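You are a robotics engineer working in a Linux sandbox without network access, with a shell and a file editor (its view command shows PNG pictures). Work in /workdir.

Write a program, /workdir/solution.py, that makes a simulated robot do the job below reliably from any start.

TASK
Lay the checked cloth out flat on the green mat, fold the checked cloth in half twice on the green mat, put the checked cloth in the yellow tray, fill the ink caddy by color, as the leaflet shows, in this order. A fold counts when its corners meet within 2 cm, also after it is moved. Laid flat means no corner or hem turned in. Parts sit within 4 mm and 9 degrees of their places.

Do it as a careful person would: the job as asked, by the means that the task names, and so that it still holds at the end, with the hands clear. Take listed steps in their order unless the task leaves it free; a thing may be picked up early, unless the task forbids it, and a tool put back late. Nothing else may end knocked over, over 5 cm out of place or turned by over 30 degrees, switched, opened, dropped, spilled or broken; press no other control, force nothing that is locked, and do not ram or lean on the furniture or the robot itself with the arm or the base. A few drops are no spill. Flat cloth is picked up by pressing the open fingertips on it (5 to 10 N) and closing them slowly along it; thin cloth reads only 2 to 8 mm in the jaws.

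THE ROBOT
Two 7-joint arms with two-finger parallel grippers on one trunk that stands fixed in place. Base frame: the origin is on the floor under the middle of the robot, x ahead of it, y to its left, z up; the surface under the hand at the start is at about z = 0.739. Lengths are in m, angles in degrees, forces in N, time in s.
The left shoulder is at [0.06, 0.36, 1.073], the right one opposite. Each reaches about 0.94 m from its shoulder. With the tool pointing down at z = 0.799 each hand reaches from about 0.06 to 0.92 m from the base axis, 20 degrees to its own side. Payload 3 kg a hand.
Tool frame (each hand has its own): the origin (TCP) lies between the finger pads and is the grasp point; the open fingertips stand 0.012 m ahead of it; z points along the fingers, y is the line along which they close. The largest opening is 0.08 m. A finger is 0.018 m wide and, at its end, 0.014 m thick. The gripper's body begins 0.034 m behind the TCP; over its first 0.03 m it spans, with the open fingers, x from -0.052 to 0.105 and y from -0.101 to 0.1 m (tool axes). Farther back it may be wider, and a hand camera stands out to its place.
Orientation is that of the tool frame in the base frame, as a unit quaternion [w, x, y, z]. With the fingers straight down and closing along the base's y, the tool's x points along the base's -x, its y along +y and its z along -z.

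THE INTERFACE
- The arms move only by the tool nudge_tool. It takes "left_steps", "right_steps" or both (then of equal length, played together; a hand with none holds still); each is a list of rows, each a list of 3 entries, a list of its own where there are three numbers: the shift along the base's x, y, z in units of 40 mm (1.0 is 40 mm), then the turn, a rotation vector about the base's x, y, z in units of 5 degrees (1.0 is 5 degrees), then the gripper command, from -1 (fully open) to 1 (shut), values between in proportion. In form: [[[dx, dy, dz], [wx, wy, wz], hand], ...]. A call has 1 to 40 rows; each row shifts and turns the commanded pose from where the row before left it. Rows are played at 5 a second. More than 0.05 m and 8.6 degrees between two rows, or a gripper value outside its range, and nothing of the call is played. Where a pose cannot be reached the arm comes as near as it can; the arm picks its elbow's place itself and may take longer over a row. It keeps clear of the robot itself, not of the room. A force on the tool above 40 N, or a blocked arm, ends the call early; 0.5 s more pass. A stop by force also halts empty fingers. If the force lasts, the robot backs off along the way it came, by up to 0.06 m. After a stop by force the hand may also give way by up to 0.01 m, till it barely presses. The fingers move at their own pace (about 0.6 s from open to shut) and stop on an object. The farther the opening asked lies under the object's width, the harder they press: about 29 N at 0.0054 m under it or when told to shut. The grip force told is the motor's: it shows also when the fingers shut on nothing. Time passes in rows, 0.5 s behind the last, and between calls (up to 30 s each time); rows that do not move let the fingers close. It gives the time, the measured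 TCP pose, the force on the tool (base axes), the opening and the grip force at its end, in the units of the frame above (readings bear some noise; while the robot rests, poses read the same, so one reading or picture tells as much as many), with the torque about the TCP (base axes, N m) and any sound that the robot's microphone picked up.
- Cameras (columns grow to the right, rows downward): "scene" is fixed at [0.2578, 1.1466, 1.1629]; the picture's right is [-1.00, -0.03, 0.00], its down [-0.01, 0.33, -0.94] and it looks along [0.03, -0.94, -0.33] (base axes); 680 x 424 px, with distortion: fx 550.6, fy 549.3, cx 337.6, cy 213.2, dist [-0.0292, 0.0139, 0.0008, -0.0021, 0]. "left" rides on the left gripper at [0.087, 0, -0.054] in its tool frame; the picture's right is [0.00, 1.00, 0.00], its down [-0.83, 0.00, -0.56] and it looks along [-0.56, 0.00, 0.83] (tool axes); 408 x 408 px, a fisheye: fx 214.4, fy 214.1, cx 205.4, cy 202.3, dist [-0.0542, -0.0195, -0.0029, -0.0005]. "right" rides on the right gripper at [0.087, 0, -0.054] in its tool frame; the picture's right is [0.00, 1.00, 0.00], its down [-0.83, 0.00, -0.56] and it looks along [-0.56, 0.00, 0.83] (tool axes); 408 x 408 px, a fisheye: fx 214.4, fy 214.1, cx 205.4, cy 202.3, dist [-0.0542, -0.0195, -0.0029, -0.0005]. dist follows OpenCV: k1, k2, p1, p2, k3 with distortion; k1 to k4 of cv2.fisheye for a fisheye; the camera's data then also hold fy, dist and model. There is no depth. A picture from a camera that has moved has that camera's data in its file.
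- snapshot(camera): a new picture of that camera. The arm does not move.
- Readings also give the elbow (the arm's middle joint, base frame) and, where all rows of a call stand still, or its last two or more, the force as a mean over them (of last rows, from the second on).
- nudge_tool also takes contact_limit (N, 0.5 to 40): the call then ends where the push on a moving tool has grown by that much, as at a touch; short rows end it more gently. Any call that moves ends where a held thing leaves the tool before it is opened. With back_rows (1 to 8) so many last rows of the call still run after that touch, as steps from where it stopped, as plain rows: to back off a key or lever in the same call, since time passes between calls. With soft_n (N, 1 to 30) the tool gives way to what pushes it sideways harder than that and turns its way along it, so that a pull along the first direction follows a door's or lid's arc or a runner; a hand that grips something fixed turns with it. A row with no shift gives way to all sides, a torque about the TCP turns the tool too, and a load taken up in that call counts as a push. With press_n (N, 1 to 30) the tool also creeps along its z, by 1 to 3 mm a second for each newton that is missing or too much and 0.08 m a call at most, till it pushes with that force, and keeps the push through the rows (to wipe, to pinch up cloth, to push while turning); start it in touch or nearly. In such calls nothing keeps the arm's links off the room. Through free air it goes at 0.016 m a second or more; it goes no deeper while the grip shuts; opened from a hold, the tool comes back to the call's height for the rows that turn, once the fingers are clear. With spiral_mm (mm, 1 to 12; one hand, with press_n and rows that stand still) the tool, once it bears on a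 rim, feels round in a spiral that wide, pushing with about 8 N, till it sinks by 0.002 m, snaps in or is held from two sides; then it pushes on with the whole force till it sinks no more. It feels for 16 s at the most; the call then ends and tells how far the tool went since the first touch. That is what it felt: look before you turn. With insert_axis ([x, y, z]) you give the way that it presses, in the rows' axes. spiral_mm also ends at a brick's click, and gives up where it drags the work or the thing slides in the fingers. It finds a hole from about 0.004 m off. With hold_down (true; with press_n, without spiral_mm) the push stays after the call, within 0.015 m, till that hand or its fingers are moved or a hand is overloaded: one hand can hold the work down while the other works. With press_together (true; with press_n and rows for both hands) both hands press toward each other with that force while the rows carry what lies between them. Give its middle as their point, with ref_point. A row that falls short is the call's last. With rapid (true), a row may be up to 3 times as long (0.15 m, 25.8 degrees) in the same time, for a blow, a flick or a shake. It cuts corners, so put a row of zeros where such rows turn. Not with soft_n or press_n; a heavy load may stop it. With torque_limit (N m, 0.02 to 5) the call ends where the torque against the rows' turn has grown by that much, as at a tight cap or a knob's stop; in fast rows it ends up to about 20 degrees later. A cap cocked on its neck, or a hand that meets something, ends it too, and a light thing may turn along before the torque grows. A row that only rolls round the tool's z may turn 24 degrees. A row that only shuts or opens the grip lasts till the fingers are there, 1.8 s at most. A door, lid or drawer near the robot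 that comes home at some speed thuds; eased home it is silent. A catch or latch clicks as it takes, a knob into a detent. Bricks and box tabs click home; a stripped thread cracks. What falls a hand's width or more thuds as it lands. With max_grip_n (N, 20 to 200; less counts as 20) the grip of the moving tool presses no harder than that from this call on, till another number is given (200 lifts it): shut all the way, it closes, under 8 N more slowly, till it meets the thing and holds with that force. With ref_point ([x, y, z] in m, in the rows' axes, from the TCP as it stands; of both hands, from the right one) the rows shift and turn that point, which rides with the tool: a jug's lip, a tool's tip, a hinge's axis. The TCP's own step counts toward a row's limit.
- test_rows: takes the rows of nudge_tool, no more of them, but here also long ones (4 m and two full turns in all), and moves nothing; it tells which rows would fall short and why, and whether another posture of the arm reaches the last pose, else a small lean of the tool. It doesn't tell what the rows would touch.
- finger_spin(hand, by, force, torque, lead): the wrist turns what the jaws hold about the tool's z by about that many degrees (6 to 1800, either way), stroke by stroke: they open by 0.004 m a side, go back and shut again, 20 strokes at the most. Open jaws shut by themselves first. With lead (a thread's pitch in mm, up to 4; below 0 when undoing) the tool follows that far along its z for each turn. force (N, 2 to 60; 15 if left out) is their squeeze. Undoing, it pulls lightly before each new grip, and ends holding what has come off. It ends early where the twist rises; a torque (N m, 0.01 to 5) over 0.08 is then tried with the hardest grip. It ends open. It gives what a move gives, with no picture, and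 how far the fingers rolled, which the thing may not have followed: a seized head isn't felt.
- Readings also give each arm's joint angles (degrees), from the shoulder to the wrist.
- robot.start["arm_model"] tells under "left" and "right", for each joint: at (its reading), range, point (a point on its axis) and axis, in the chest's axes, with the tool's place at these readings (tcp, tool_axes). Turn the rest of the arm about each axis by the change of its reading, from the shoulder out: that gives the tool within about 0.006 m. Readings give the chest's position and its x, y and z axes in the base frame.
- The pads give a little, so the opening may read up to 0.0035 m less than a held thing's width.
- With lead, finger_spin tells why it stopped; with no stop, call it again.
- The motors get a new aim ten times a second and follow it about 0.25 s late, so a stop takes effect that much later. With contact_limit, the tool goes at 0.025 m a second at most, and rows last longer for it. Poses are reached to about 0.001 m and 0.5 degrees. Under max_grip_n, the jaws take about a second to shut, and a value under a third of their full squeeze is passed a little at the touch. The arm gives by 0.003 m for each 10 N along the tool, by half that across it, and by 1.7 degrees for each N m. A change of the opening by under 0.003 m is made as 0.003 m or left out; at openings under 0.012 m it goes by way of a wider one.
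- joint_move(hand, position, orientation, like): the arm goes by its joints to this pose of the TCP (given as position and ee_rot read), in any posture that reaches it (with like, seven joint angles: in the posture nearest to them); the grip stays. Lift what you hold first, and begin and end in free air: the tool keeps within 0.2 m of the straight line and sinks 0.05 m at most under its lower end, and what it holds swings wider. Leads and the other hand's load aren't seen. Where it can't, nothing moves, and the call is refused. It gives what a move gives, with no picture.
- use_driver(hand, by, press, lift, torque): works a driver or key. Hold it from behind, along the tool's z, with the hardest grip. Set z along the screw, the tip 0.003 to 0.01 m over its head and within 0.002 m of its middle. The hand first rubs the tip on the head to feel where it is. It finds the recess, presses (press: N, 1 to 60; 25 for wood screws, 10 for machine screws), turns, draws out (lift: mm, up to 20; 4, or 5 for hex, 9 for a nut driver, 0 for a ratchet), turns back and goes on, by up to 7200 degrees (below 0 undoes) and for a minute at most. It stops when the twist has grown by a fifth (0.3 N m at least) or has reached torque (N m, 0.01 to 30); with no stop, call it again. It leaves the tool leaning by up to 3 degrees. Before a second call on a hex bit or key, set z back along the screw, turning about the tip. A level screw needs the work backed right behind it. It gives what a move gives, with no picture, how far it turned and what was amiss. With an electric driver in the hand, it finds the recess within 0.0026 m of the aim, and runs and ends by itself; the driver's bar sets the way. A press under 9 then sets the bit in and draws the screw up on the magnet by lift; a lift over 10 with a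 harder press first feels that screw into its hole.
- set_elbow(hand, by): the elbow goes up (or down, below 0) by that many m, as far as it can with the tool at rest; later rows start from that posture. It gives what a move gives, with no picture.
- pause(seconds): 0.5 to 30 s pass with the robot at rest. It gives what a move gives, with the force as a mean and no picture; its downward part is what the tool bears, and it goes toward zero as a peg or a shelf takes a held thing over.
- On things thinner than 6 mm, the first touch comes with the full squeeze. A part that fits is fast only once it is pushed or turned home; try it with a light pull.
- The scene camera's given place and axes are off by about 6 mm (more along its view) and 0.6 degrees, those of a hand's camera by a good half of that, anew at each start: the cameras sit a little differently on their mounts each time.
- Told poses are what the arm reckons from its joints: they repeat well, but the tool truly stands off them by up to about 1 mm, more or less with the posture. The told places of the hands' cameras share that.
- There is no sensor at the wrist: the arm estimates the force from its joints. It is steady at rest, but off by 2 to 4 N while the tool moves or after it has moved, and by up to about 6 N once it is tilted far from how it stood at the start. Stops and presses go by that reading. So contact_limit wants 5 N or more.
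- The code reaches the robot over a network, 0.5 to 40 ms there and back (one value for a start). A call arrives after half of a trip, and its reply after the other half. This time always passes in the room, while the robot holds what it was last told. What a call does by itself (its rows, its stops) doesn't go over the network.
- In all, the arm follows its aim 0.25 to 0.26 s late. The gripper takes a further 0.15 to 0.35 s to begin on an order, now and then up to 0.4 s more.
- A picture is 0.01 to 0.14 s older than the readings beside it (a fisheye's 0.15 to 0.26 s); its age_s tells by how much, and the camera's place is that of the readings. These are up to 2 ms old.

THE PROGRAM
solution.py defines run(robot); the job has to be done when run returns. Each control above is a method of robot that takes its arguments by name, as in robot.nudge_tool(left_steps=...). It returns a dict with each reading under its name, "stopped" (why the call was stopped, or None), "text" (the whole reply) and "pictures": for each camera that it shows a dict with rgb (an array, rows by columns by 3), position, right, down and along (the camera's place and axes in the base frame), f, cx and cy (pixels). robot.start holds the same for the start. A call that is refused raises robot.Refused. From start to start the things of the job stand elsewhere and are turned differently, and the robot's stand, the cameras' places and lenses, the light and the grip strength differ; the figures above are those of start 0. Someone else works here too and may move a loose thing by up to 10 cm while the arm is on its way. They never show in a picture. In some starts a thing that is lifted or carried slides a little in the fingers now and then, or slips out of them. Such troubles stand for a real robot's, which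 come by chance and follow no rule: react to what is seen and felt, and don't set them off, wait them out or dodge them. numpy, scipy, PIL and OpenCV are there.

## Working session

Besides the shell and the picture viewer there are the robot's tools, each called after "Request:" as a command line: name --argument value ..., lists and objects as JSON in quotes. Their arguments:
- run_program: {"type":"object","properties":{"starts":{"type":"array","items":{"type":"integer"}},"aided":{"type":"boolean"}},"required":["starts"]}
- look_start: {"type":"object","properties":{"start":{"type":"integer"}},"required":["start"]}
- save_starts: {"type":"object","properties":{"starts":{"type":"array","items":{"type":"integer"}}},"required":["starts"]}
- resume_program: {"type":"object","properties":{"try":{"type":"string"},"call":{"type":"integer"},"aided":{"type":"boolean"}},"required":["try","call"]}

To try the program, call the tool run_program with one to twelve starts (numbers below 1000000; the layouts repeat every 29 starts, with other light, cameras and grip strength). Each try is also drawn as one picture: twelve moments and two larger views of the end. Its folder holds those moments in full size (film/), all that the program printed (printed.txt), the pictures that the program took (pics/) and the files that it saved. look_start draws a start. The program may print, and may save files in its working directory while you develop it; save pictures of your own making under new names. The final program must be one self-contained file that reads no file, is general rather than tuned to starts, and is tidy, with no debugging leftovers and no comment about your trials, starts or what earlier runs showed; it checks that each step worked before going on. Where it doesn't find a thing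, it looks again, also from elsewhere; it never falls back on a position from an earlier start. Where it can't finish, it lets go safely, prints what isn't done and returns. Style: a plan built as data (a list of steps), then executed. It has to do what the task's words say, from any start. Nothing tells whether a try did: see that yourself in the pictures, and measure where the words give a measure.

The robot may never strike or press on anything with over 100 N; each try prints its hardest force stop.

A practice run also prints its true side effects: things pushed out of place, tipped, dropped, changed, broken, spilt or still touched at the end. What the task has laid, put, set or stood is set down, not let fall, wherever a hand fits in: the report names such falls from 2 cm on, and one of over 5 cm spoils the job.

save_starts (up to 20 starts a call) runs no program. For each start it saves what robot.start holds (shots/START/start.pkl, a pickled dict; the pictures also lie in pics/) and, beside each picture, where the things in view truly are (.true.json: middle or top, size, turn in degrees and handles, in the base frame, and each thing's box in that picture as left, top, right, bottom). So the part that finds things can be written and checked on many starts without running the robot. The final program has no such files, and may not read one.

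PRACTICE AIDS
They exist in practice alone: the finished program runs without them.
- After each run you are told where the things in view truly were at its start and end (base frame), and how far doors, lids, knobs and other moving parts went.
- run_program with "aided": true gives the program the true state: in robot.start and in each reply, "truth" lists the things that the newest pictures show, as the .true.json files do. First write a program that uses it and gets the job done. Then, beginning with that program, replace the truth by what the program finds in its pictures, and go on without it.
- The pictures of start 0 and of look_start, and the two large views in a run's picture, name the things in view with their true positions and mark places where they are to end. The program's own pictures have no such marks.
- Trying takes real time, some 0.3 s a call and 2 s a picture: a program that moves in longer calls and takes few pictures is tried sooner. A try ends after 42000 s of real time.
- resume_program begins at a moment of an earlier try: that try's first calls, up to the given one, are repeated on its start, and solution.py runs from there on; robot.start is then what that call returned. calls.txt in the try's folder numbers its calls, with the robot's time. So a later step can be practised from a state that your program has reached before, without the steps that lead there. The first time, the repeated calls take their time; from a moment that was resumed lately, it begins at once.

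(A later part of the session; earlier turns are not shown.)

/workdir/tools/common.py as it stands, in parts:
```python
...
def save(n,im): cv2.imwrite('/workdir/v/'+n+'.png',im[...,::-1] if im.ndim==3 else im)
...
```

Request:
run_program --starts '[275,277,278,279,280,282,283,284,286,287,300,314]'

```text
start 275: the program ran to its end; ended at 566 s after 336 calls; force stops 0; side effects: none; picture: runs/136_start275/film.png
truly, at the start (base frame, m): checked cloth middle [0.408, 0.373, 0.73], its own corners [[0.294, 0.525, 0.675], [0.321, 0.226, 0.662], [0.559, 0.232, 0.739], [0.538, 0.534, 0.737]], 84% lying open; green mat top [0.558, 0.054, 0.738], turned -84.0 degrees; yellow tray top [0.666, 0.4, 0.74], turned -87.0 degrees; pink ink cube middle [0.438, -0.246, 0.747], turned -77.0 degrees; pink dauber middle [0.557, -0.199, 0.762], turned 98.0 degrees; pink ink refill middle [0.55, -0.361, 0.766], turned 157.0 degrees; yellow ink cube middle [0.432, -0.357, 0.747], turned -80.0 degrees; yellow dauber middle [0.572, -0.287, 0.762], turned -89.0 degrees; yellow ink refill middle [0.436, -0.401, 0.766], turned -91.0 degrees; blue ink cube middle [0.42, -0.179, 0.748], turned -148.0 degrees; blue dauber middle [0.51, -0.298, 0.762], turned 132.0 degrees; blue ink refill middle [0.488, -0.225, 0.766], turned -138.0 degrees; yellow tray middle [0.666, 0.4, 0.75], turned -87.0 degrees; oak ink caddy middle [0.69, -0.258, 0.747], turned -84.0 degrees; folded blue baby t-shirt middle [0.489, 0.644, 0.765]; folded blue baby t-shirt middle [0.484, 0.638, 0.746]
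truly, at the end (base frame, m): checked cloth middle [0.67, 0.406, 0.747], its own corners [[0.604, 0.33, 0.741], [0.603, 0.333, 0.747], [0.606, 0.33, 0.747], [0.612, 0.333, 0.743]], 26% lying open; green mat top [0.558, 0.054, 0.738], turned -84.0 degrees; yellow tray top [0.666, 0.4, 0.74], turned -87.0 degrees; pink ink cube middle [0.638, -0.216, 0.76], turned -82.0 degrees; pink dauber middle [0.692, -0.208, 0.775], turned 100.0 degrees; pink ink refill middle [0.742, -0.201, 0.779], turned 143.0 degrees; yellow ink cube middle [0.645, -0.27, 0.76], turned -82.0 degrees; yellow dauber middle [0.699, -0.261, 0.775], turned -133.0 degrees; yellow ink refill middle [0.75, -0.254, 0.779], turned -163.0 degrees; blue ink cube middle [0.652, -0.324, 0.76], turned -82.0 degrees; blue dauber middle [0.708, -0.314, 0.775], turned 137.0 degrees; blue ink refill middle [0.757, -0.308, 0.779], turned -135.0 degrees; folded blue baby t-shirt middle [0.489, 0.644, 0.765]; folded blue baby t-shirt middle [0.484, 0.638, 0.746]; yellow tray middle [0.666, 0.4, 0.75], turned -87.0 degrees; oak ink caddy middle [0.695, -0.262, 0.747], turned -82.0 degrees
Done: find the mat and the table's edge
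Done: lay the cloth out flat on the mat
Done: fold the cloth in half
Done: fold the cloth in half again
Done: put the cloth in the tray
Done: fill the ink caddy by colour
Done: take the hands clear

start 277: the program ran to its end; ended at 555 s after 343 calls; force stops 0; side effects: none; picture: runs/136_start277/film.png
truly, at the start (base frame, m): checked cloth middle [0.544, 0.34, 0.742], its own corners [[0.427, 0.5, 0.698], [0.422, 0.198, 0.694], [0.685, 0.189, 0.748], [0.691, 0.487, 0.746]], 91% lying open; green mat top [0.641, 0.022, 0.747], turned -91.0 degrees; yellow tray top [0.793, 0.361, 0.749], turned -100.0 degrees; pink ink cube middle [0.46, -0.316, 0.755], turned -26.0 degrees; pink dauber middle [0.536, -0.378, 0.771], turned -89.0 degrees; pink ink refill middle [0.459, -0.262, 0.775], turned 24.0 degrees; yellow ink cube middle [0.475, -0.379, 0.755], turned -24.0 degrees; yellow dauber middle [0.6, -0.201, 0.771], turned -131.0 degrees; yellow ink refill middle [0.609, -0.274, 0.775], turned 45.0 degrees; blue ink cube middle [0.521, -0.225, 0.755], turned 1.0 degrees; blue dauber middle [0.549, -0.311, 0.771], turned -103.0 degrees; blue ink refill middle [0.595, -0.372, 0.775], turned 163.0 degrees; yellow tray middle [0.793, 0.361, 0.759], turned -100.0 degrees; oak ink caddy middle [0.734, -0.304, 0.756], turned -91.0 degrees; folded blue baby t-shirt middle [0.644, 0.616, 0.774]; folded blue baby t-shirt middle [0.639, 0.61, 0.754]
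truly, at the end (base frame, m): checked cloth middle [0.789, 0.369, 0.759], its own corners [[0.709, 0.311, 0.75], [0.72, 0.311, 0.758], [0.721, 0.307, 0.755], [0.718, 0.314, 0.752]], 21% lying open; green mat top [0.641, 0.022, 0.747], turned -91.0 degrees; yellow tray top [0.793, 0.361, 0.749], turned -100.0 degrees; pink ink cube middle [0.681, -0.251, 0.768], turned 0.0 degrees; pink dauber middle [0.737, -0.252, 0.784], turned -88.0 degrees; pink ink refill middle [0.788, -0.25, 0.788], turned 84.0 degrees; yellow ink cube middle [0.682, -0.305, 0.768], turned 0.0 degrees; yellow dauber middle [0.737, -0.305, 0.784], turned -87.0 degrees; yellow ink refill middle [0.786, -0.305, 0.788], turned 45.0 degrees; blue ink cube middle [0.681, -0.359, 0.768], turned 0.0 degrees; blue dauber middle [0.736, -0.358, 0.784], turned -102.0 degrees; blue ink refill middle [0.786, -0.36, 0.788], turned 118.0 degrees; folded blue baby t-shirt middle [0.644, 0.616, 0.774]; folded blue baby t-shirt middle [0.639, 0.61, 0.754]; oak ink caddy middle [0.733, -0.305, 0.756], turned -90.0 degrees
Done: find the mat and the table's edge
Done: lay the cloth out flat on the mat
Done: fold the cloth in half
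Done: fold the cloth in half again
Done: put the cloth in the tray
Done: fill the ink caddy by colour
Done: take the hands clear

start 278: the program ran to its end; ended at 585 s after 378 calls; force stops 0; side effects: none; picture: runs/136_start278/film.png
truly, at the start (base frame, m): checked cloth middle [0.431, 0.513, 0.731], its own corners [[0.336, 0.67, 0.669], [0.327, 0.375, 0.664], [0.568, 0.362, 0.741], [0.575, 0.66, 0.738]], 85% lying open; green mat top [0.549, 0.167, 0.739], turned -89.0 degrees; yellow tray top [0.678, 0.545, 0.741], turned -98.0 degrees; pink ink cube middle [0.389, -0.11, 0.748], turned -92.0 degrees; pink dauber middle [0.464, -0.246, 0.763], turned -101.0 degrees; pink ink refill middle [0.484, -0.053, 0.767], turned 138.0 degrees; yellow ink cube middle [0.397, -0.203, 0.748], turned -113.0 degrees; yellow dauber middle [0.534, -0.082, 0.763], turned 20.0 degrees; yellow ink refill middle [0.521, -0.184, 0.767], turned -3.0 degrees; blue ink cube middle [0.463, -0.174, 0.748], turned 164.0 degrees; blue dauber middle [0.446, -0.112, 0.763], turned 83.0 degrees; blue ink refill middle [0.518, -0.238, 0.767], turned 103.0 degrees; oak ink caddy middle [0.65, -0.157, 0.748], turned -89.0 degrees; ink caddy leaflet middle [0.881, -0.029, 0.87], turned -95.0 degrees; yellow tray middle [0.678, 0.545, 0.751], turned -98.0 degrees
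truly, at the end (base frame, m): checked cloth middle [0.682, 0.546, 0.75], its own corners [[0.599, 0.485, 0.742], [0.605, 0.496, 0.749], [0.605, 0.49, 0.746], [0.604, 0.489, 0.744]], 24% lying open; green mat top [0.549, 0.167, 0.739], turned -89.0 degrees; yellow tray top [0.678, 0.545, 0.741], turned -98.0 degrees; pink ink cube middle [0.595, -0.105, 0.761], turned -89.0 degrees; pink dauber middle [0.651, -0.104, 0.776], turned -100.0 degrees; pink ink refill middle [0.701, -0.103, 0.78], turned 138.0 degrees; yellow ink cube middle [0.596, -0.16, 0.761], turned -90.0 degrees; yellow dauber middle [0.651, -0.159, 0.776], turned -25.0 degrees; yellow ink refill middle [0.702, -0.158, 0.78], turned -5.0 degrees; blue ink cube middle [0.597, -0.213, 0.761], turned -179.0 degrees; blue dauber middle [0.652, -0.213, 0.776], turned 83.0 degrees; blue ink refill middle [0.702, -0.213, 0.78], turned -12.0 degrees; folded blue baby t-shirt middle [0.538, 0.761, 0.766]; folded blue baby t-shirt middle [0.533, 0.755, 0.747]; oak ink caddy middle [0.648, -0.158, 0.748], turned -89.0 degrees; yellow tray middle [0.678, 0.545, 0.751], turned -98.0 degrees
Done: find the mat and the table's edge
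Done: lay the cloth out flat on the mat
Done: fold the cloth in half
Done: fold the cloth in half again
Done: put the cloth in the tray
Trouble: the yellow refill is not in the fingers as it should be
Done: fill the ink caddy by colour
Done: take the hands clear

start 279: the program ran to its end; ended at 718 s after 430 calls; force stops 0; side effects: none; picture: runs/136_start279/film.png
truly, at the start (base frame, m): checked cloth middle [0.402, 0.341, 0.739], its own corners [[0.304, 0.513, 0.691], [0.287, 0.213, 0.673], [0.525, 0.173, 0.747], [0.561, 0.474, 0.745]], 86% lying open; green mat top [0.49, -0.018, 0.746], turned -94.0 degrees; yellow tray top [0.739, 0.285, 0.748], turned -105.0 degrees; pink ink cube middle [0.317, -0.32, 0.755], turned -167.0 degrees; pink dauber middle [0.365, -0.232, 0.77], turned 2.0 degrees; pink ink refill middle [0.343, -0.429, 0.774], turned 74.0 degrees; yellow ink cube middle [0.448, -0.288, 0.755], turned -172.0 degrees; yellow dauber middle [0.381, -0.31, 0.77], turned -135.0 degrees; yellow ink refill middle [0.448, -0.377, 0.774], turned -102.0 degrees; blue ink cube middle [0.3, -0.253, 0.755], turned -158.0 degrees; blue dauber middle [0.395, -0.398, 0.77], turned 164.0 degrees; blue ink refill middle [0.512, -0.458, 0.774], turned 164.0 degrees; oak ink caddy middle [0.565, -0.349, 0.755], turned -94.0 degrees; yellow tray middle [0.739, 0.285, 0.758], turned -105.0 degrees; ink caddy leaflet middle [0.804, -0.226, 0.877], turned -87.0 degrees; folded blue baby t-shirt middle [0.525, 0.575, 0.773]
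truly, at the end (base frame, m): checked cloth middle [0.739, 0.293, 0.759], its own corners [[0.657, 0.242, 0.749], [0.663, 0.242, 0.762], [0.661, 0.237, 0.758], [0.665, 0.243, 0.753]], 22% lying open; green mat top [0.49, -0.018, 0.746], turned -94.0 degrees; yellow tray top [0.739, 0.285, 0.748], turned -105.0 degrees; pink ink cube middle [0.517, -0.291, 0.768], turned -4.0 degrees; pink dauber middle [0.572, -0.295, 0.783], turned 2.0 degrees; pink ink refill middle [0.62, -0.297, 0.787], turned -81.0 degrees; yellow ink cube middle [0.513, -0.346, 0.768], turned 176.0 degrees; yellow dauber middle [0.568, -0.35, 0.783], turned 0.0 degrees; yellow ink refill middle [0.619, -0.351, 0.787], turned -131.0 degrees; blue ink cube middle [0.509, -0.399, 0.768], turned -4.0 degrees; blue dauber middle [0.564, -0.403, 0.783], turned 165.0 degrees; blue ink refill middle [0.615, -0.407, 0.787], turned 74.0 degrees; oak ink caddy middle [0.564, -0.349, 0.755], turned -94.0 degrees; folded blue baby t-shirt middle [0.525, 0.575, 0.773]; folded blue baby t-shirt middle [0.519, 0.57, 0.754]
Done: find the mat and the table's edge
Done: lay the cloth out flat on the mat
Done: fold the cloth in half
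Done: fold the cloth in half again
Done: put the cloth in the tray
Trouble: a hand cannot reach its goal
Done: fill the ink caddy by colour
Done: take the hands clear

start 280: the program ran to its end; ended at 590 s after 340 calls; force stops 0; side effects: none; picture: runs/136_start280/film.png
truly, at the start (base frame, m): checked cloth middle [0.389, 0.404, 0.744], its own corners [[0.286, 0.56, 0.686], [0.273, 0.258, 0.694], [0.531, 0.252, 0.752], [0.532, 0.555, 0.749]], 89% lying open; green mat top [0.485, 0.057, 0.75], turned -92.0 degrees; yellow tray top [0.645, 0.421, 0.752], turned -88.0 degrees; pink ink cube middle [0.44, -0.372, 0.759], turned -151.0 degrees; pink dauber middle [0.382, -0.353, 0.774], turned 102.0 degrees; pink ink refill middle [0.371, -0.18, 0.778], turned -151.0 degrees; yellow ink cube middle [0.309, -0.357, 0.759], turned 65.0 degrees; yellow dauber middle [0.334, -0.242, 0.774], turned -70.0 degrees; yellow ink refill middle [0.452, -0.316, 0.778], turned -88.0 degrees; blue ink cube middle [0.437, -0.196, 0.759], turned -20.0 degrees; blue dauber middle [0.405, -0.256, 0.774], turned 17.0 degrees; blue ink refill middle [0.323, -0.295, 0.778], turned -94.0 degrees; oak ink caddy middle [0.571, -0.271, 0.759], turned -92.0 degrees; ink caddy leaflet middle [0.82, -0.124, 0.881], turned -91.0 degrees; yellow tray middle [0.645, 0.421, 0.762], turned -88.0 degrees
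truly, at the end (base frame, m): checked cloth middle [0.647, 0.427, 0.761], its own corners [[0.578, 0.356, 0.753], [0.576, 0.357, 0.759], [0.581, 0.354, 0.758], [0.589, 0.359, 0.755]], 26% lying open; green mat top [0.485, 0.057, 0.75], turned -92.0 degrees; yellow tray top [0.645, 0.421, 0.752], turned -88.0 degrees; pink ink cube middle [0.522, -0.215, 0.772], turned 177.0 degrees; pink dauber middle [0.577, -0.218, 0.787], turned -17.0 degrees; pink ink refill middle [0.625, -0.22, 0.791], turned -153.0 degrees; yellow ink cube middle [0.519, -0.268, 0.772], turned -93.0 degrees; yellow dauber middle [0.573, -0.272, 0.787], turned 34.0 degrees; yellow ink refill middle [0.623, -0.276, 0.791], turned 1.0 degrees; blue ink cube middle [0.516, -0.323, 0.772], turned -3.0 degrees; blue dauber middle [0.57, -0.325, 0.787], turned 18.0 degrees; blue ink refill middle [0.62, -0.33, 0.791], turned -126.0 degrees; folded blue baby t-shirt middle [0.502, 0.651, 0.777]; folded blue baby t-shirt middle [0.496, 0.645, 0.758]; oak ink caddy middle [0.569, -0.272, 0.759], turned -93.0 degrees; yellow tray middle [0.645, 0.421, 0.762], turned -88.0 degrees
Done: find the mat and the table's edge
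Done: lay the cloth out flat on the mat
Done: fold the cloth in half
Done: fold the cloth in half again
Done: put the cloth in the tray
Done: fill the ink caddy by colour
Done: take the hands clear

start 282: the program ran to its end; ended at 642 s after 400 calls; force stops 0; side effects: none; picture: runs/136_start282/film.png
truly, at the start (base frame, m): checked cloth middle [0.543, 0.29, 0.733], its own corners [[0.421, 0.447, 0.688], [0.453, 0.148, 0.663], [0.688, 0.141, 0.741], [0.682, 0.444, 0.739]], 86% lying open; green mat top [0.689, -0.038, 0.74], turned -84.0 degrees; yellow tray top [0.803, 0.347, 0.742], turned -79.0 degrees; pink ink cube middle [0.617, -0.372, 0.749], turned 69.0 degrees; pink dauber middle [0.617, -0.454, 0.764], turned -104.0 degrees; pink ink refill middle [0.689, -0.276, 0.768], turned 115.0 degrees; yellow ink cube middle [0.558, -0.44, 0.749], turned 121.0 degrees; yellow dauber middle [0.616, -0.315, 0.764], turned -88.0 degrees; yellow ink refill middle [0.688, -0.375, 0.768], turned -133.0 degrees; blue ink cube middle [0.547, -0.345, 0.749], turned 36.0 degrees; blue dauber middle [0.618, -0.265, 0.764], turned 33.0 degrees; blue ink refill middle [0.699, -0.437, 0.768], turned -38.0 degrees; oak ink caddy middle [0.817, -0.351, 0.749], turned -84.0 degrees; yellow tray middle [0.803, 0.347, 0.752], turned -79.0 degrees
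truly, at the end (base frame, m): checked cloth middle [0.799, 0.35, 0.751], its own corners [[0.746, 0.275, 0.743], [0.745, 0.276, 0.75], [0.749, 0.27, 0.748], [0.755, 0.276, 0.745]], 22% lying open; green mat top [0.689, -0.038, 0.74], turned -84.0 degrees; yellow tray top [0.803, 0.347, 0.742], turned -79.0 degrees; pink ink cube middle [0.761, -0.299, 0.762], turned 95.0 degrees; pink dauber middle [0.816, -0.292, 0.777], turned -103.0 degrees; pink ink refill middle [0.864, -0.288, 0.781], turned -100.0 degrees; yellow ink cube middle [0.766, -0.352, 0.762], turned 95.0 degrees; yellow dauber middle [0.821, -0.347, 0.777], turned -147.0 degrees; yellow ink refill middle [0.87, -0.343, 0.781], turned 91.0 degrees; blue ink cube middle [0.771, -0.405, 0.762], turned 5.0 degrees; blue dauber middle [0.826, -0.4, 0.777], turned -11.0 degrees; blue ink refill middle [0.875, -0.396, 0.781], turned -145.0 degrees; folded blue baby t-shirt middle [0.625, 0.554, 0.767]; folded blue baby t-shirt middle [0.62, 0.547, 0.748]
Done: find the mat and the table's edge
Done: lay the cloth out flat on the mat
Done: fold the cloth in half
Done: fold the cloth in half again
Done: put the cloth in the tray
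Trouble: the yellow dauber is no longer where it was
Trouble: the yellow dauber is not in the fingers as it should be
Done: fill the ink caddy by colour
Done: take the hands clear

start 283: the program ran to its end; ended at 663 s after 400 calls; force stops 0; side effects: none; picture: runs/136_start283/film.png
truly, at the start (base frame, m): checked cloth middle [0.555, 0.382, 0.74], its own corners [[0.46, 0.546, 0.683], [0.44, 0.245, 0.683], [0.686, 0.223, 0.746], [0.701, 0.505, 0.785]], 84% lying open; green mat top [0.638, -0.007, 0.747], turned -94.0 degrees; yellow tray top [0.858, 0.319, 0.749], turned -96.0 degrees; pink ink cube middle [0.549, -0.447, 0.755], turned -91.0 degrees; pink dauber middle [0.523, -0.394, 0.771], turned -88.0 degrees; pink ink refill middle [0.522, -0.336, 0.775], turned 89.0 degrees; yellow ink cube middle [0.47, -0.362, 0.755], turned -87.0 degrees; yellow dauber middle [0.472, -0.306, 0.771], turned 57.0 degrees; yellow ink refill middle [0.589, -0.343, 0.775], turned 35.0 degrees; blue ink cube middle [0.468, -0.233, 0.755], turned 143.0 degrees; blue dauber middle [0.531, -0.281, 0.771], turned 110.0 degrees; blue ink refill middle [0.58, -0.226, 0.775], turned -64.0 degrees; oak ink caddy middle [0.711, -0.338, 0.756], turned -94.0 degrees; yellow tray middle [0.858, 0.319, 0.759], turned -96.0 degrees
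truly, at the end (base frame, m): checked cloth middle [0.855, 0.324, 0.758], its own corners [[0.781, 0.253, 0.759], [0.781, 0.284, 0.762], [0.792, 0.27, 0.772], [0.783, 0.27, 0.762]], 23% lying open; green mat top [0.638, -0.007, 0.747], turned -94.0 degrees; yellow tray top [0.858, 0.319, 0.749], turned -96.0 degrees; pink ink cube middle [0.663, -0.282, 0.768], turned -95.0 degrees; pink dauber middle [0.718, -0.287, 0.784], turned -88.0 degrees; pink ink refill middle [0.767, -0.29, 0.788], turned 133.0 degrees; yellow ink cube middle [0.659, -0.336, 0.768], turned -95.0 degrees; yellow dauber middle [0.715, -0.34, 0.784], turned 102.0 degrees; yellow ink refill middle [0.763, -0.343, 0.788], turned 36.0 degrees; blue ink cube middle [0.655, -0.39, 0.768], turned 175.0 degrees; blue dauber middle [0.71, -0.395, 0.784], turned 111.0 degrees; blue ink refill middle [0.76, -0.397, 0.788], turned -65.0 degrees; folded blue baby t-shirt middle [0.677, 0.586, 0.773]; folded blue baby t-shirt middle [0.671, 0.58, 0.754]; oak ink caddy middle [0.71, -0.34, 0.756], turned -94.0 degrees
Done: find the mat and the table's edge
Done: lay the cloth out flat on the mat
Done: fold the cloth in half
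Done: fold the cloth in half again
Done: put the cloth in the tray
Done: fill the ink caddy by colour
Done: take the hands clear

start 284: the program ran to its end; ended at 584 s after 353 calls; force stops 0; side effects: none; picture: runs/136_start284/film.png
truly, at the start (base frame, m): checked cloth middle [0.569, 0.365, 0.735], its own corners [[0.473, 0.538, 0.688], [0.459, 0.238, 0.665], [0.692, 0.203, 0.744], [0.729, 0.493, 0.74]], 84% lying open; green mat top [0.659, 0.003, 0.741], turned -94.0 degrees; yellow tray top [0.811, 0.342, 0.743], turned -112.0 degrees; pink ink cube middle [0.482, -0.318, 0.75], turned -151.0 degrees; pink dauber middle [0.555, -0.312, 0.765], turned -165.0 degrees; pink ink refill middle [0.604, -0.219, 0.769], turned -169.0 degrees; yellow ink cube middle [0.606, -0.39, 0.75], turned 59.0 degrees; yellow dauber middle [0.571, -0.264, 0.765], turned -89.0 degrees; yellow ink refill middle [0.615, -0.311, 0.769], turned -88.0 degrees; blue ink cube middle [0.485, -0.254, 0.75], turned -158.0 degrees; blue dauber middle [0.452, -0.39, 0.765], turned 48.0 degrees; blue ink refill middle [0.532, -0.364, 0.769], turned 153.0 degrees; yellow tray middle [0.811, 0.342, 0.753], turned -112.0 degrees; oak ink caddy middle [0.735, -0.327, 0.75], turned -94.0 degrees
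truly, at the end (base frame, m): checked cloth middle [0.814, 0.344, 0.749], its own corners [[0.721, 0.3, 0.744], [0.722, 0.31, 0.752], [0.724, 0.304, 0.751], [0.731, 0.3, 0.746]], 27% lying open; green mat top [0.659, 0.003, 0.741], turned -94.0 degrees; yellow tray top [0.811, 0.342, 0.743], turned -112.0 degrees; pink ink cube middle [0.687, -0.27, 0.763], turned -95.0 degrees; pink dauber middle [0.743, -0.273, 0.778], turned 165.0 degrees; pink ink refill middle [0.794, -0.277, 0.782], turned -95.0 degrees; yellow ink cube middle [0.685, -0.323, 0.763], turned 86.0 degrees; yellow dauber middle [0.74, -0.328, 0.778], turned -44.0 degrees; yellow ink refill middle [0.789, -0.33, 0.782], turned -88.0 degrees; blue ink cube middle [0.68, -0.377, 0.763], turned 177.0 degrees; blue dauber middle [0.736, -0.382, 0.778], turned 47.0 degrees; blue ink refill middle [0.786, -0.384, 0.782], turned 122.0 degrees; folded blue baby t-shirt middle [0.692, 0.597, 0.768]; folded blue baby t-shirt middle [0.686, 0.591, 0.749]; oak ink caddy middle [0.735, -0.327, 0.75], turned -94.0 degrees
Done: find the mat and the table's edge
Done: lay the cloth out flat on the mat
Done: fold the cloth in half
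Done: fold the cloth in half again
Done: put the cloth in the tray
Done: fill the ink caddy by colour
Done: take the hands clear

start 286: the program ran to its end; ended at 850 s after 530 calls; force stops 0; side effects: none; picture: runs/136_start286/film.png
truly, at the start (base frame, m): checked cloth middle [0.455, 0.471, 0.741], its own corners [[0.359, 0.631, 0.682], [0.341, 0.33, 0.685], [0.593, 0.323, 0.746], [0.602, 0.613, 0.754]], 81% lying open; green mat top [0.544, 0.116, 0.745], turned -93.0 degrees; yellow tray top [0.68, 0.477, 0.747], turned -96.0 degrees; pink ink cube middle [0.466, -0.245, 0.754], turned 39.0 degrees; pink dauber middle [0.475, -0.304, 0.769], turned 162.0 degrees; pink ink refill middle [0.508, -0.152, 0.773], turned -44.0 degrees; yellow ink cube middle [0.407, -0.191, 0.754], turned -12.0 degrees; yellow dauber middle [0.457, -0.104, 0.769], turned -129.0 degrees; yellow ink refill middle [0.461, -0.165, 0.773], turned -160.0 degrees; blue ink cube middle [0.38, -0.128, 0.754], turned 27.0 degrees; blue dauber middle [0.381, -0.25, 0.769], turned 158.0 degrees; blue ink refill middle [0.578, -0.114, 0.767], turned -75.0 degrees; oak ink caddy middle [0.621, -0.214, 0.754], turned -93.0 degrees; ink caddy leaflet middle [0.833, -0.09, 0.876], turned -97.0 degrees; yellow tray middle [0.68, 0.477, 0.757], turned -96.0 degrees
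truly, at the end (base frame, m): checked cloth middle [0.676, 0.484, 0.757], its own corners [[0.602, 0.422, 0.748], [0.604, 0.428, 0.754], [0.606, 0.417, 0.752], [0.609, 0.425, 0.75]], 22% lying open; green mat top [0.544, 0.116, 0.745], turned -93.0 degrees; yellow tray top [0.68, 0.477, 0.747], turned -96.0 degrees; pink ink cube middle [0.578, -0.156, 0.767], turned -7.0 degrees; pink dauber middle [0.633, -0.161, 0.782], turned 158.0 degrees; pink ink refill middle [0.682, -0.168, 0.786], turned -63.0 degrees; yellow ink cube middle [0.572, -0.21, 0.767], turned -6.0 degrees; yellow dauber middle [0.627, -0.215, 0.782], turned -178.0 degrees; yellow ink refill middle [0.675, -0.221, 0.786], turned 151.0 degrees; blue ink cube middle [0.566, -0.261, 0.767], turned -7.0 degrees; blue dauber middle [0.62, -0.269, 0.782], turned 155.0 degrees; blue ink refill middle [0.67, -0.275, 0.786], turned 176.0 degrees; folded blue baby t-shirt middle [0.575, 0.71, 0.772]; folded blue baby t-shirt middle [0.569, 0.704, 0.753]; oak ink caddy middle [0.622, -0.214, 0.754], turned -97.0 degrees; yellow tray middle [0.68, 0.477, 0.757], turned -96.0 degrees
Done: find the mat and the table's edge
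Done: lay the cloth out flat on the mat
Done: fold the cloth in half
Done: fold the cloth in half again
Done: put the cloth in the tray
Trouble: the blue refill is not in the fingers as it should be
Done: fill the ink caddy by colour
Done: take the hands clear

start 287: the program ran to its end; ended at 565 s after 338 calls; force stops 0; side effects: none; picture: runs/136_start287/film.png
truly, at the start (base frame, m): checked cloth middle [0.394, 0.458, 0.737], its own corners [[0.274, 0.605, 0.68], [0.306, 0.305, 0.676], [0.548, 0.322, 0.747], [0.519, 0.623, 0.745]], 85% lying open; green mat top [0.545, 0.117, 0.746], turned -84.0 degrees; yellow tray top [0.726, 0.465, 0.748], turned -116.0 degrees; pink ink cube middle [0.457, -0.342, 0.754], turned -34.0 degrees; pink dauber middle [0.512, -0.288, 0.77], turned -55.0 degrees; pink ink refill middle [0.548, -0.208, 0.774], turned -167.0 degrees; yellow ink cube middle [0.426, -0.269, 0.754], turned -28.0 degrees; yellow dauber middle [0.499, -0.143, 0.77], turned -63.0 degrees; yellow ink refill middle [0.551, -0.151, 0.774], turned 86.0 degrees; blue ink cube middle [0.422, -0.158, 0.754], turned 155.0 degrees; blue dauber middle [0.508, -0.227, 0.77], turned -87.0 degrees; blue ink refill middle [0.566, -0.264, 0.774], turned 89.0 degrees; oak ink caddy middle [0.677, -0.196, 0.755], turned -84.0 degrees; ink caddy leaflet middle [0.917, 0.018, 0.876], turned -92.0 degrees; yellow tray middle [0.726, 0.465, 0.758], turned -116.0 degrees
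truly, at the end (base frame, m): checked cloth middle [0.729, 0.468, 0.755], its own corners [[0.633, 0.434, 0.749], [0.635, 0.438, 0.755], [0.636, 0.431, 0.755], [0.644, 0.434, 0.75]], 27% lying open; green mat top [0.545, 0.117, 0.746], turned -84.0 degrees; yellow tray top [0.726, 0.465, 0.748], turned -116.0 degrees; pink ink cube middle [0.626, -0.144, 0.767], turned 4.0 degrees; pink dauber middle [0.681, -0.14, 0.783], turned -104.0 degrees; pink ink refill middle [0.731, -0.136, 0.787], turned -171.0 degrees; yellow ink cube middle [0.629, -0.197, 0.767], turned 3.0 degrees; yellow dauber middle [0.684, -0.193, 0.783], turned -66.0 degrees; yellow ink refill middle [0.734, -0.19, 0.787], turned 84.0 degrees; blue ink cube middle [0.633, -0.25, 0.767], turned -176.0 degrees; blue dauber middle [0.687, -0.248, 0.783], turned -45.0 degrees; blue ink refill middle [0.736, -0.244, 0.787], turned 131.0 degrees; folded blue baby t-shirt middle [0.477, 0.707, 0.772]; folded blue baby t-shirt middle [0.472, 0.7, 0.753]; oak ink caddy middle [0.68, -0.194, 0.755], turned -86.0 degrees; yellow tray middle [0.726, 0.465, 0.758], turned -116.0 degrees
Done: find the mat and the table's edge
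Done: lay the cloth out flat on the mat
Done: fold the cloth in half
Done: fold the cloth in half again
Done: put the cloth in the tray
Done: fill the ink caddy by colour
Done: take the hands clear

start 300: the program ran to its end; ended at 909 s after 635 calls; force stops 0; side effects: none; picture: runs/136_start300/film.png
truly, at the start (base frame, m): checked cloth middle [0.359, 0.494, 0.74], its own corners [[0.254, 0.656, 0.688], [0.271, 0.356, 0.664], [0.497, 0.341, 0.751], [0.5, 0.643, 0.749]], 84% lying open; green mat top [0.503, 0.151, 0.75], turned -86.0 degrees; yellow tray top [0.648, 0.495, 0.752], turned -95.0 degrees; pink ink cube middle [0.348, -0.173, 0.758], turned 76.0 degrees; pink dauber middle [0.487, -0.238, 0.774], turned -99.0 degrees; pink ink refill middle [0.493, -0.184, 0.778], turned -78.0 degrees; yellow ink cube middle [0.368, -0.25, 0.758], turned -133.0 degrees; yellow dauber middle [0.421, -0.089, 0.774], turned 131.0 degrees; yellow ink refill middle [0.409, -0.186, 0.778], turned -143.0 degrees; blue ink cube middle [0.36, -0.088, 0.758], turned -47.0 degrees; blue dauber middle [0.486, -0.133, 0.774], turned -53.0 degrees; blue ink refill middle [0.404, -0.142, 0.778], turned -93.0 degrees; ink caddy leaflet middle [0.842, 0.034, 0.881], turned -80.0 degrees; oak ink caddy middle [0.623, -0.166, 0.759], turned -86.0 degrees; yellow tray middle [0.648, 0.495, 0.762], turned -95.0 degrees; folded blue baby t-shirt middle [0.456, 0.744, 0.777]
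truly, at the end (base frame, m): checked cloth middle [0.65, 0.497, 0.76], its own corners [[0.572, 0.428, 0.753], [0.573, 0.437, 0.759], [0.577, 0.434, 0.758], [0.583, 0.43, 0.755]], 26% lying open; green mat top [0.503, 0.151, 0.75], turned -86.0 degrees; yellow tray top [0.648, 0.495, 0.752], turned -95.0 degrees; pink ink cube middle [0.348, -0.173, 0.758], turned 76.0 degrees; pink dauber middle [0.623, -0.113, 0.787], turned -147.0 degrees; pink ink refill middle [0.674, -0.108, 0.791], turned 147.0 degrees; yellow ink cube middle [0.368, -0.25, 0.758], turned -133.0 degrees; yellow dauber middle [0.421, -0.089, 0.774], turned 131.0 degrees; yellow ink refill middle [0.677, -0.163, 0.791], turned -144.0 degrees; blue ink cube middle [0.36, -0.088, 0.758], turned -47.0 degrees; blue dauber middle [0.411, 0.067, 0.762], turned -36.0 degrees; blue ink refill middle [0.68, -0.216, 0.791], turned -13.0 degrees; folded blue baby t-shirt middle [0.456, 0.744, 0.777]; folded blue baby t-shirt middle [0.451, 0.737, 0.757]; oak ink caddy middle [0.623, -0.166, 0.759], turned -86.0 degrees; yellow tray middle [0.648, 0.495, 0.762], turned -95.0 degrees
Done: find the mat and the table's edge
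Done: lay the cloth out flat on the mat
Done: fold the cloth in half
Done: fold the cloth in half again
Done: put the cloth in the tray
Trouble: the pink dauber is not in the fingers as it should be
Trouble: the blue dauber is not in the fingers as it should be
Trouble: the blue dauber is not in the fingers as it should be
Trouble: the fingers find no way to the blue dauber
Trouble: the fingers find no way to the blue dauber
Trouble: the fingers find no way to the blue dauber
Trouble: the fingers find no way to the blue dauber
Trouble: the fingers find no way to the blue dauber
Trouble: the fingers find no way to the blue dauber
Trouble: the fingers find no way to the blue dauber
Done: take the hands clear
Not done: fill the ink caddy by colour

start 314: the program ran to its end; ended at 571 s after 361 calls; force stops 0; side effects: none; picture: runs/136_start314/film.png
truly, at the start (base frame, m): checked cloth middle [0.474, 0.545, 0.732], its own corners [[0.362, 0.703, 0.679], [0.363, 0.402, 0.676], [0.615, 0.395, 0.736], [0.613, 0.676, 0.775]], 86% lying open; green mat top [0.578, 0.162, 0.737], turned -90.0 degrees; yellow tray top [0.745, 0.516, 0.739], turned -67.0 degrees; pink ink cube middle [0.438, -0.167, 0.745], turned 47.0 degrees; pink dauber middle [0.504, -0.212, 0.761], turned -37.0 degrees; pink ink refill middle [0.557, -0.242, 0.765], turned -138.0 degrees; yellow ink cube middle [0.428, -0.227, 0.745], turned -90.0 degrees; yellow dauber middle [0.471, -0.086, 0.761], turned -54.0 degrees; yellow ink refill middle [0.442, -0.27, 0.765], turned -177.0 degrees; blue ink cube middle [0.412, -0.095, 0.745], turned 92.0 degrees; blue dauber middle [0.528, -0.151, 0.761], turned 28.0 degrees; blue ink refill middle [0.49, -0.262,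 0.765], turned 158.0 degrees; ink caddy leaflet middle [0.892, -0.029, 0.868], turned -94.0 degrees; oak ink caddy middle [0.673, -0.164, 0.746], turned -90.0 degrees; yellow tray middle [0.745, 0.516, 0.749], turned -67.0 degrees; folded blue baby t-shirt middle [0.578, 0.756, 0.764]
truly, at the end (base frame, m): checked cloth middle [0.742, 0.519, 0.748], its own corners [[0.706, 0.427, 0.74], [0.707, 0.433, 0.746], [0.712, 0.426, 0.744], [0.708, 0.434, 0.741]], 24% lying open; green mat top [0.578, 0.162, 0.737], turned -90.0 degrees; yellow tray top [0.745, 0.516, 0.739], turned -67.0 degrees; pink ink cube middle [0.622, -0.112, 0.758], turned -1.0 degrees; pink dauber middle [0.677, -0.111, 0.774], turned -37.0 degrees; pink ink refill middle [0.727, -0.112, 0.778], turned -138.0 degrees; yellow ink cube middle [0.623, -0.165, 0.758], turned -91.0 degrees; yellow dauber middle [0.677, -0.166, 0.774], turned -9.0 degrees; yellow ink refill middle [0.727, -0.166, 0.778], turned -118.0 degrees; blue ink cube middle [0.623, -0.218, 0.758], turned 89.0 degrees; blue dauber middle [0.677, -0.22, 0.774], turned 27.0 degrees; blue ink refill middle [0.727, -0.219, 0.778], turned 143.0 degrees; folded blue baby t-shirt middle [0.578, 0.756, 0.764]; folded blue baby t-shirt middle [0.573, 0.75, 0.744]; oak ink caddy middle [0.673, -0.165, 0.746], turned -90.0 degrees
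Done: find the mat and the table's edge
Done: lay the cloth out flat on the mat
Done: fold the cloth in half
Done: fold the cloth in half again
Done: put the cloth in the tray
Trouble: the yellow dauber is no longer where it was
Done: fill the ink caddy by colour
Done: take the hands clear
```

View /workdir/runs/136_start283/film.png

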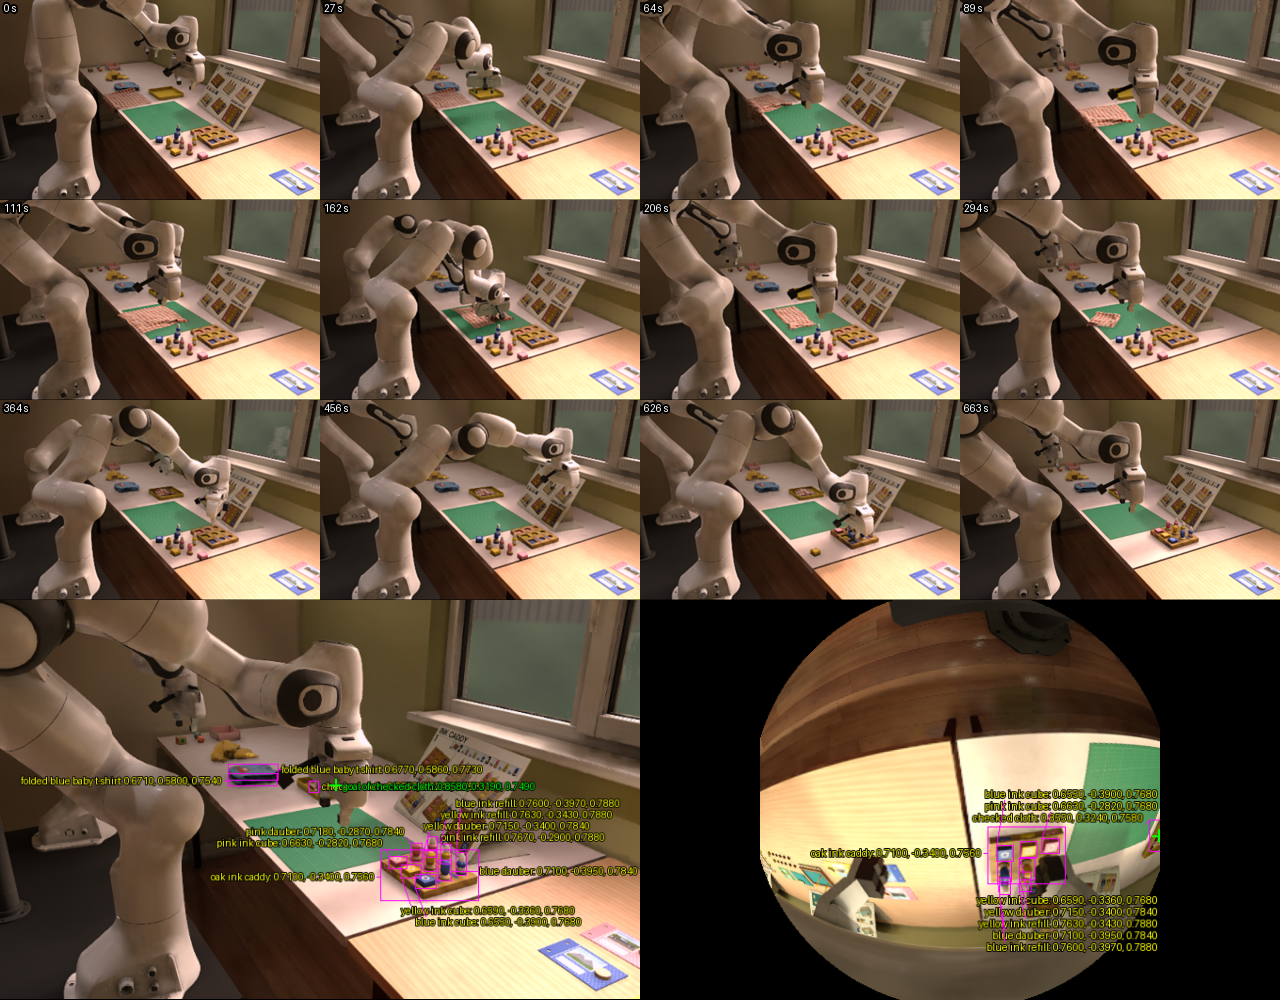

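```bash
cd /workdir && ls runs/136_start283/pics | grep png | head -50 | tr '\n' ' '; ls runs/136_start300/pics | grep -c png; cat runs/136_start283/pics/$(ls runs/136_start283/pics | grep json | head -1) | head -c 600; grep -n snapshot runs/136_start283/calls.txt | sed -n 10,42p | cut -d: -f2 | cut -d' ' -f1,2 | tr '\n' ';'
```

```text
000_left.png 000_right.png 000_scene.png 001_left.png 002_right.png 005_left.png 008_left.png 011_left.png 014_left.png 018_right.png 020_right.png 024_right.png 026_right.png 035_left.png 038_left.png 051_left.png 053_left.png 068_left.png 087_left.png 089_left.png 091_left.png 107_left.png 109_left.png 111_left.png 114_left.png 116_left.png 117_right.png 144_left.png 146_left.png 148_left.png 150_left.png 162_right.png 178_right.png 182_left.png 184_left.png 186_right.png 200_left.png 212_left.png 227_left.png 235_left.png 237_left.png 239_right.png 243_right.png 246_right.png 249_right.png 252_right.png 256_right.png 258_right.png 260_right.png 262_right.png 212
{"position": [0.5836, 0.1947, 1.1293], "right": [-0.0003, 1.0, -0.0008], "down": [0.8262, 0.0007, 0.5635], "along": [0.5635, -0.0005, -0.8262], "f": 214.4, "cx": 205.4, "cy": 202.3, "fy": 214.1, "dist": [-0.0542, -0.0195, -0.0029, -0.0005], "model": "fisheye", "age_s": 0.243}22 29.7;29 45.2;31 47.7;41 63.8;43 65.2;55 86.2;69 111.4;71 112.2;73 113.8;86 135.3;88 136.8;90 138.5;92 140.1;94 143.7;95 143.9;117 196.7;119 198.6;121 200.7;123 202.6;133 227.8;147 257.4;150 263.1;152 264.5;154 267.3;166 297.5;177 318.2;191 343.4;198 356.3;200 357.2;202 360.2;205 364.7;208 369.9;211 374.0;
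```

```bash
cd /workdir && cat > tools/pp.py <<'E'
import sys,glob
from PIL import Image,ImageDraw
run=sys.argv[1];size=int(sys.argv[2]);cols=int(sys.argv[3]);ns=sys.argv[4:]
im=Image.new('RGB',(size*cols,size*((len(ns)+cols-1)//cols)))
for k,n in enumerate(ns):
    f=sorted(glob.glob(f'/workdir/runs/{run}/pics/{int(n):03d}_*.png'))[0]
    t=Image.open(f).convert('RGB').crop((30,40,380,390)).resize((size,size),Image.LANCZOS);ImageDraw.Draw(t).text((3,3),f.split('/')[-1],fill='yellow')
    im.paste(t,(k%cols*size,k//cols*size))
im.save('/workdir/v/a.png')
E
python3 tools/pp.py 136_start283 380 4 109 144 146 162 178 186 200 237
```

```text
(no output)
```

View /workdir/v/a.png

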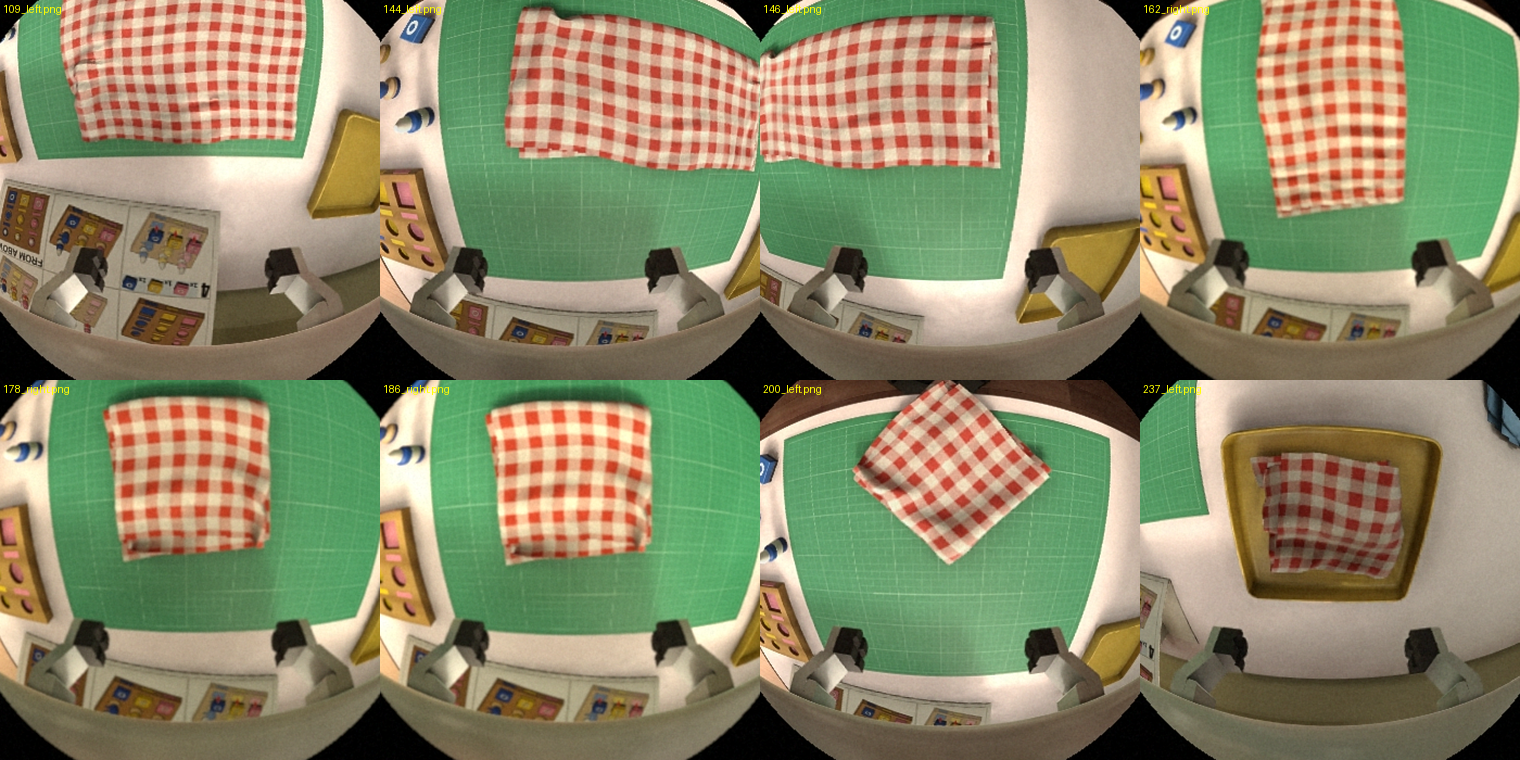

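```bash
cd /workdir && python3 tools/pp.py 136_start283 400 4 38 51 53 68 87 89 107 117; grep -n "" runs/136_start283/calls.txt | sed -n 31,90p | cut -d: -f2 | awk '{printf "%s %s %s; ",$1,$2,substr($4,1,2)}'; ls runs | grep -E "start(22|51|80|109|225|254|283)$" | tr '\n' ' '
```

```text
31 47.7 sn; 32 51.4 nu; 33 52.7 nu; 34 53.6 nu; 35 55.1 nu; 36 56.8 nu; 37 58.7 nu; 38 59.4 nu; 39 60.7 nu; 40 63.8 nu; 41 63.8 sn; 42 65.2 nu; 43 65.2 sn; 44 67.0 nu; 45 70.1 nu; 46 71.4 nu; 47 72.3 nu; 48 73.8 nu; 49 76.1 nu; 50 78.4 nu; 51 80.7 nu; 52 81.6 nu; 53 82.9 nu; 54 86.2 nu; 55 86.2 sn; 56 88.9 nu; 57 92.8 nu; 58 94.1 nu; 59 95.0 nu; 60 96.6 nu; 61 98.1 nu; 62 99.6 nu; 63 101.1 nu; 64 103.2 nu; 65 103.9 nu; 66 105.2 nu; 67 108.7 nu; 68 111.4 nu; 69 111.4 sn; 70 112.2 nu; 71 112.2 sn; 72 113.8 nu; 73 113.8 sn; 74 116.7 nu; 75 118.0 nu; 76 119.3 nu; 77 120.2 nu; 78 121.6 nu; 79 123.1 nu; 80 125.2 nu; 81 126.1 nu; 82 127.8 nu; 83 129.5 nu; 84 132.6 nu; 85 135.3 nu; 86 135.3 sn; 87 136.8 nu; 88 136.8 sn; 89 138.5 nu; 90 138.5 sn; 068_start22 069_start22 111_start22 112_start22 112_start51 113_start22 114_start22 115_start22 116_start22 116_start51 116_start80 117_start22 121_start225 126_start254 136_start283 
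```

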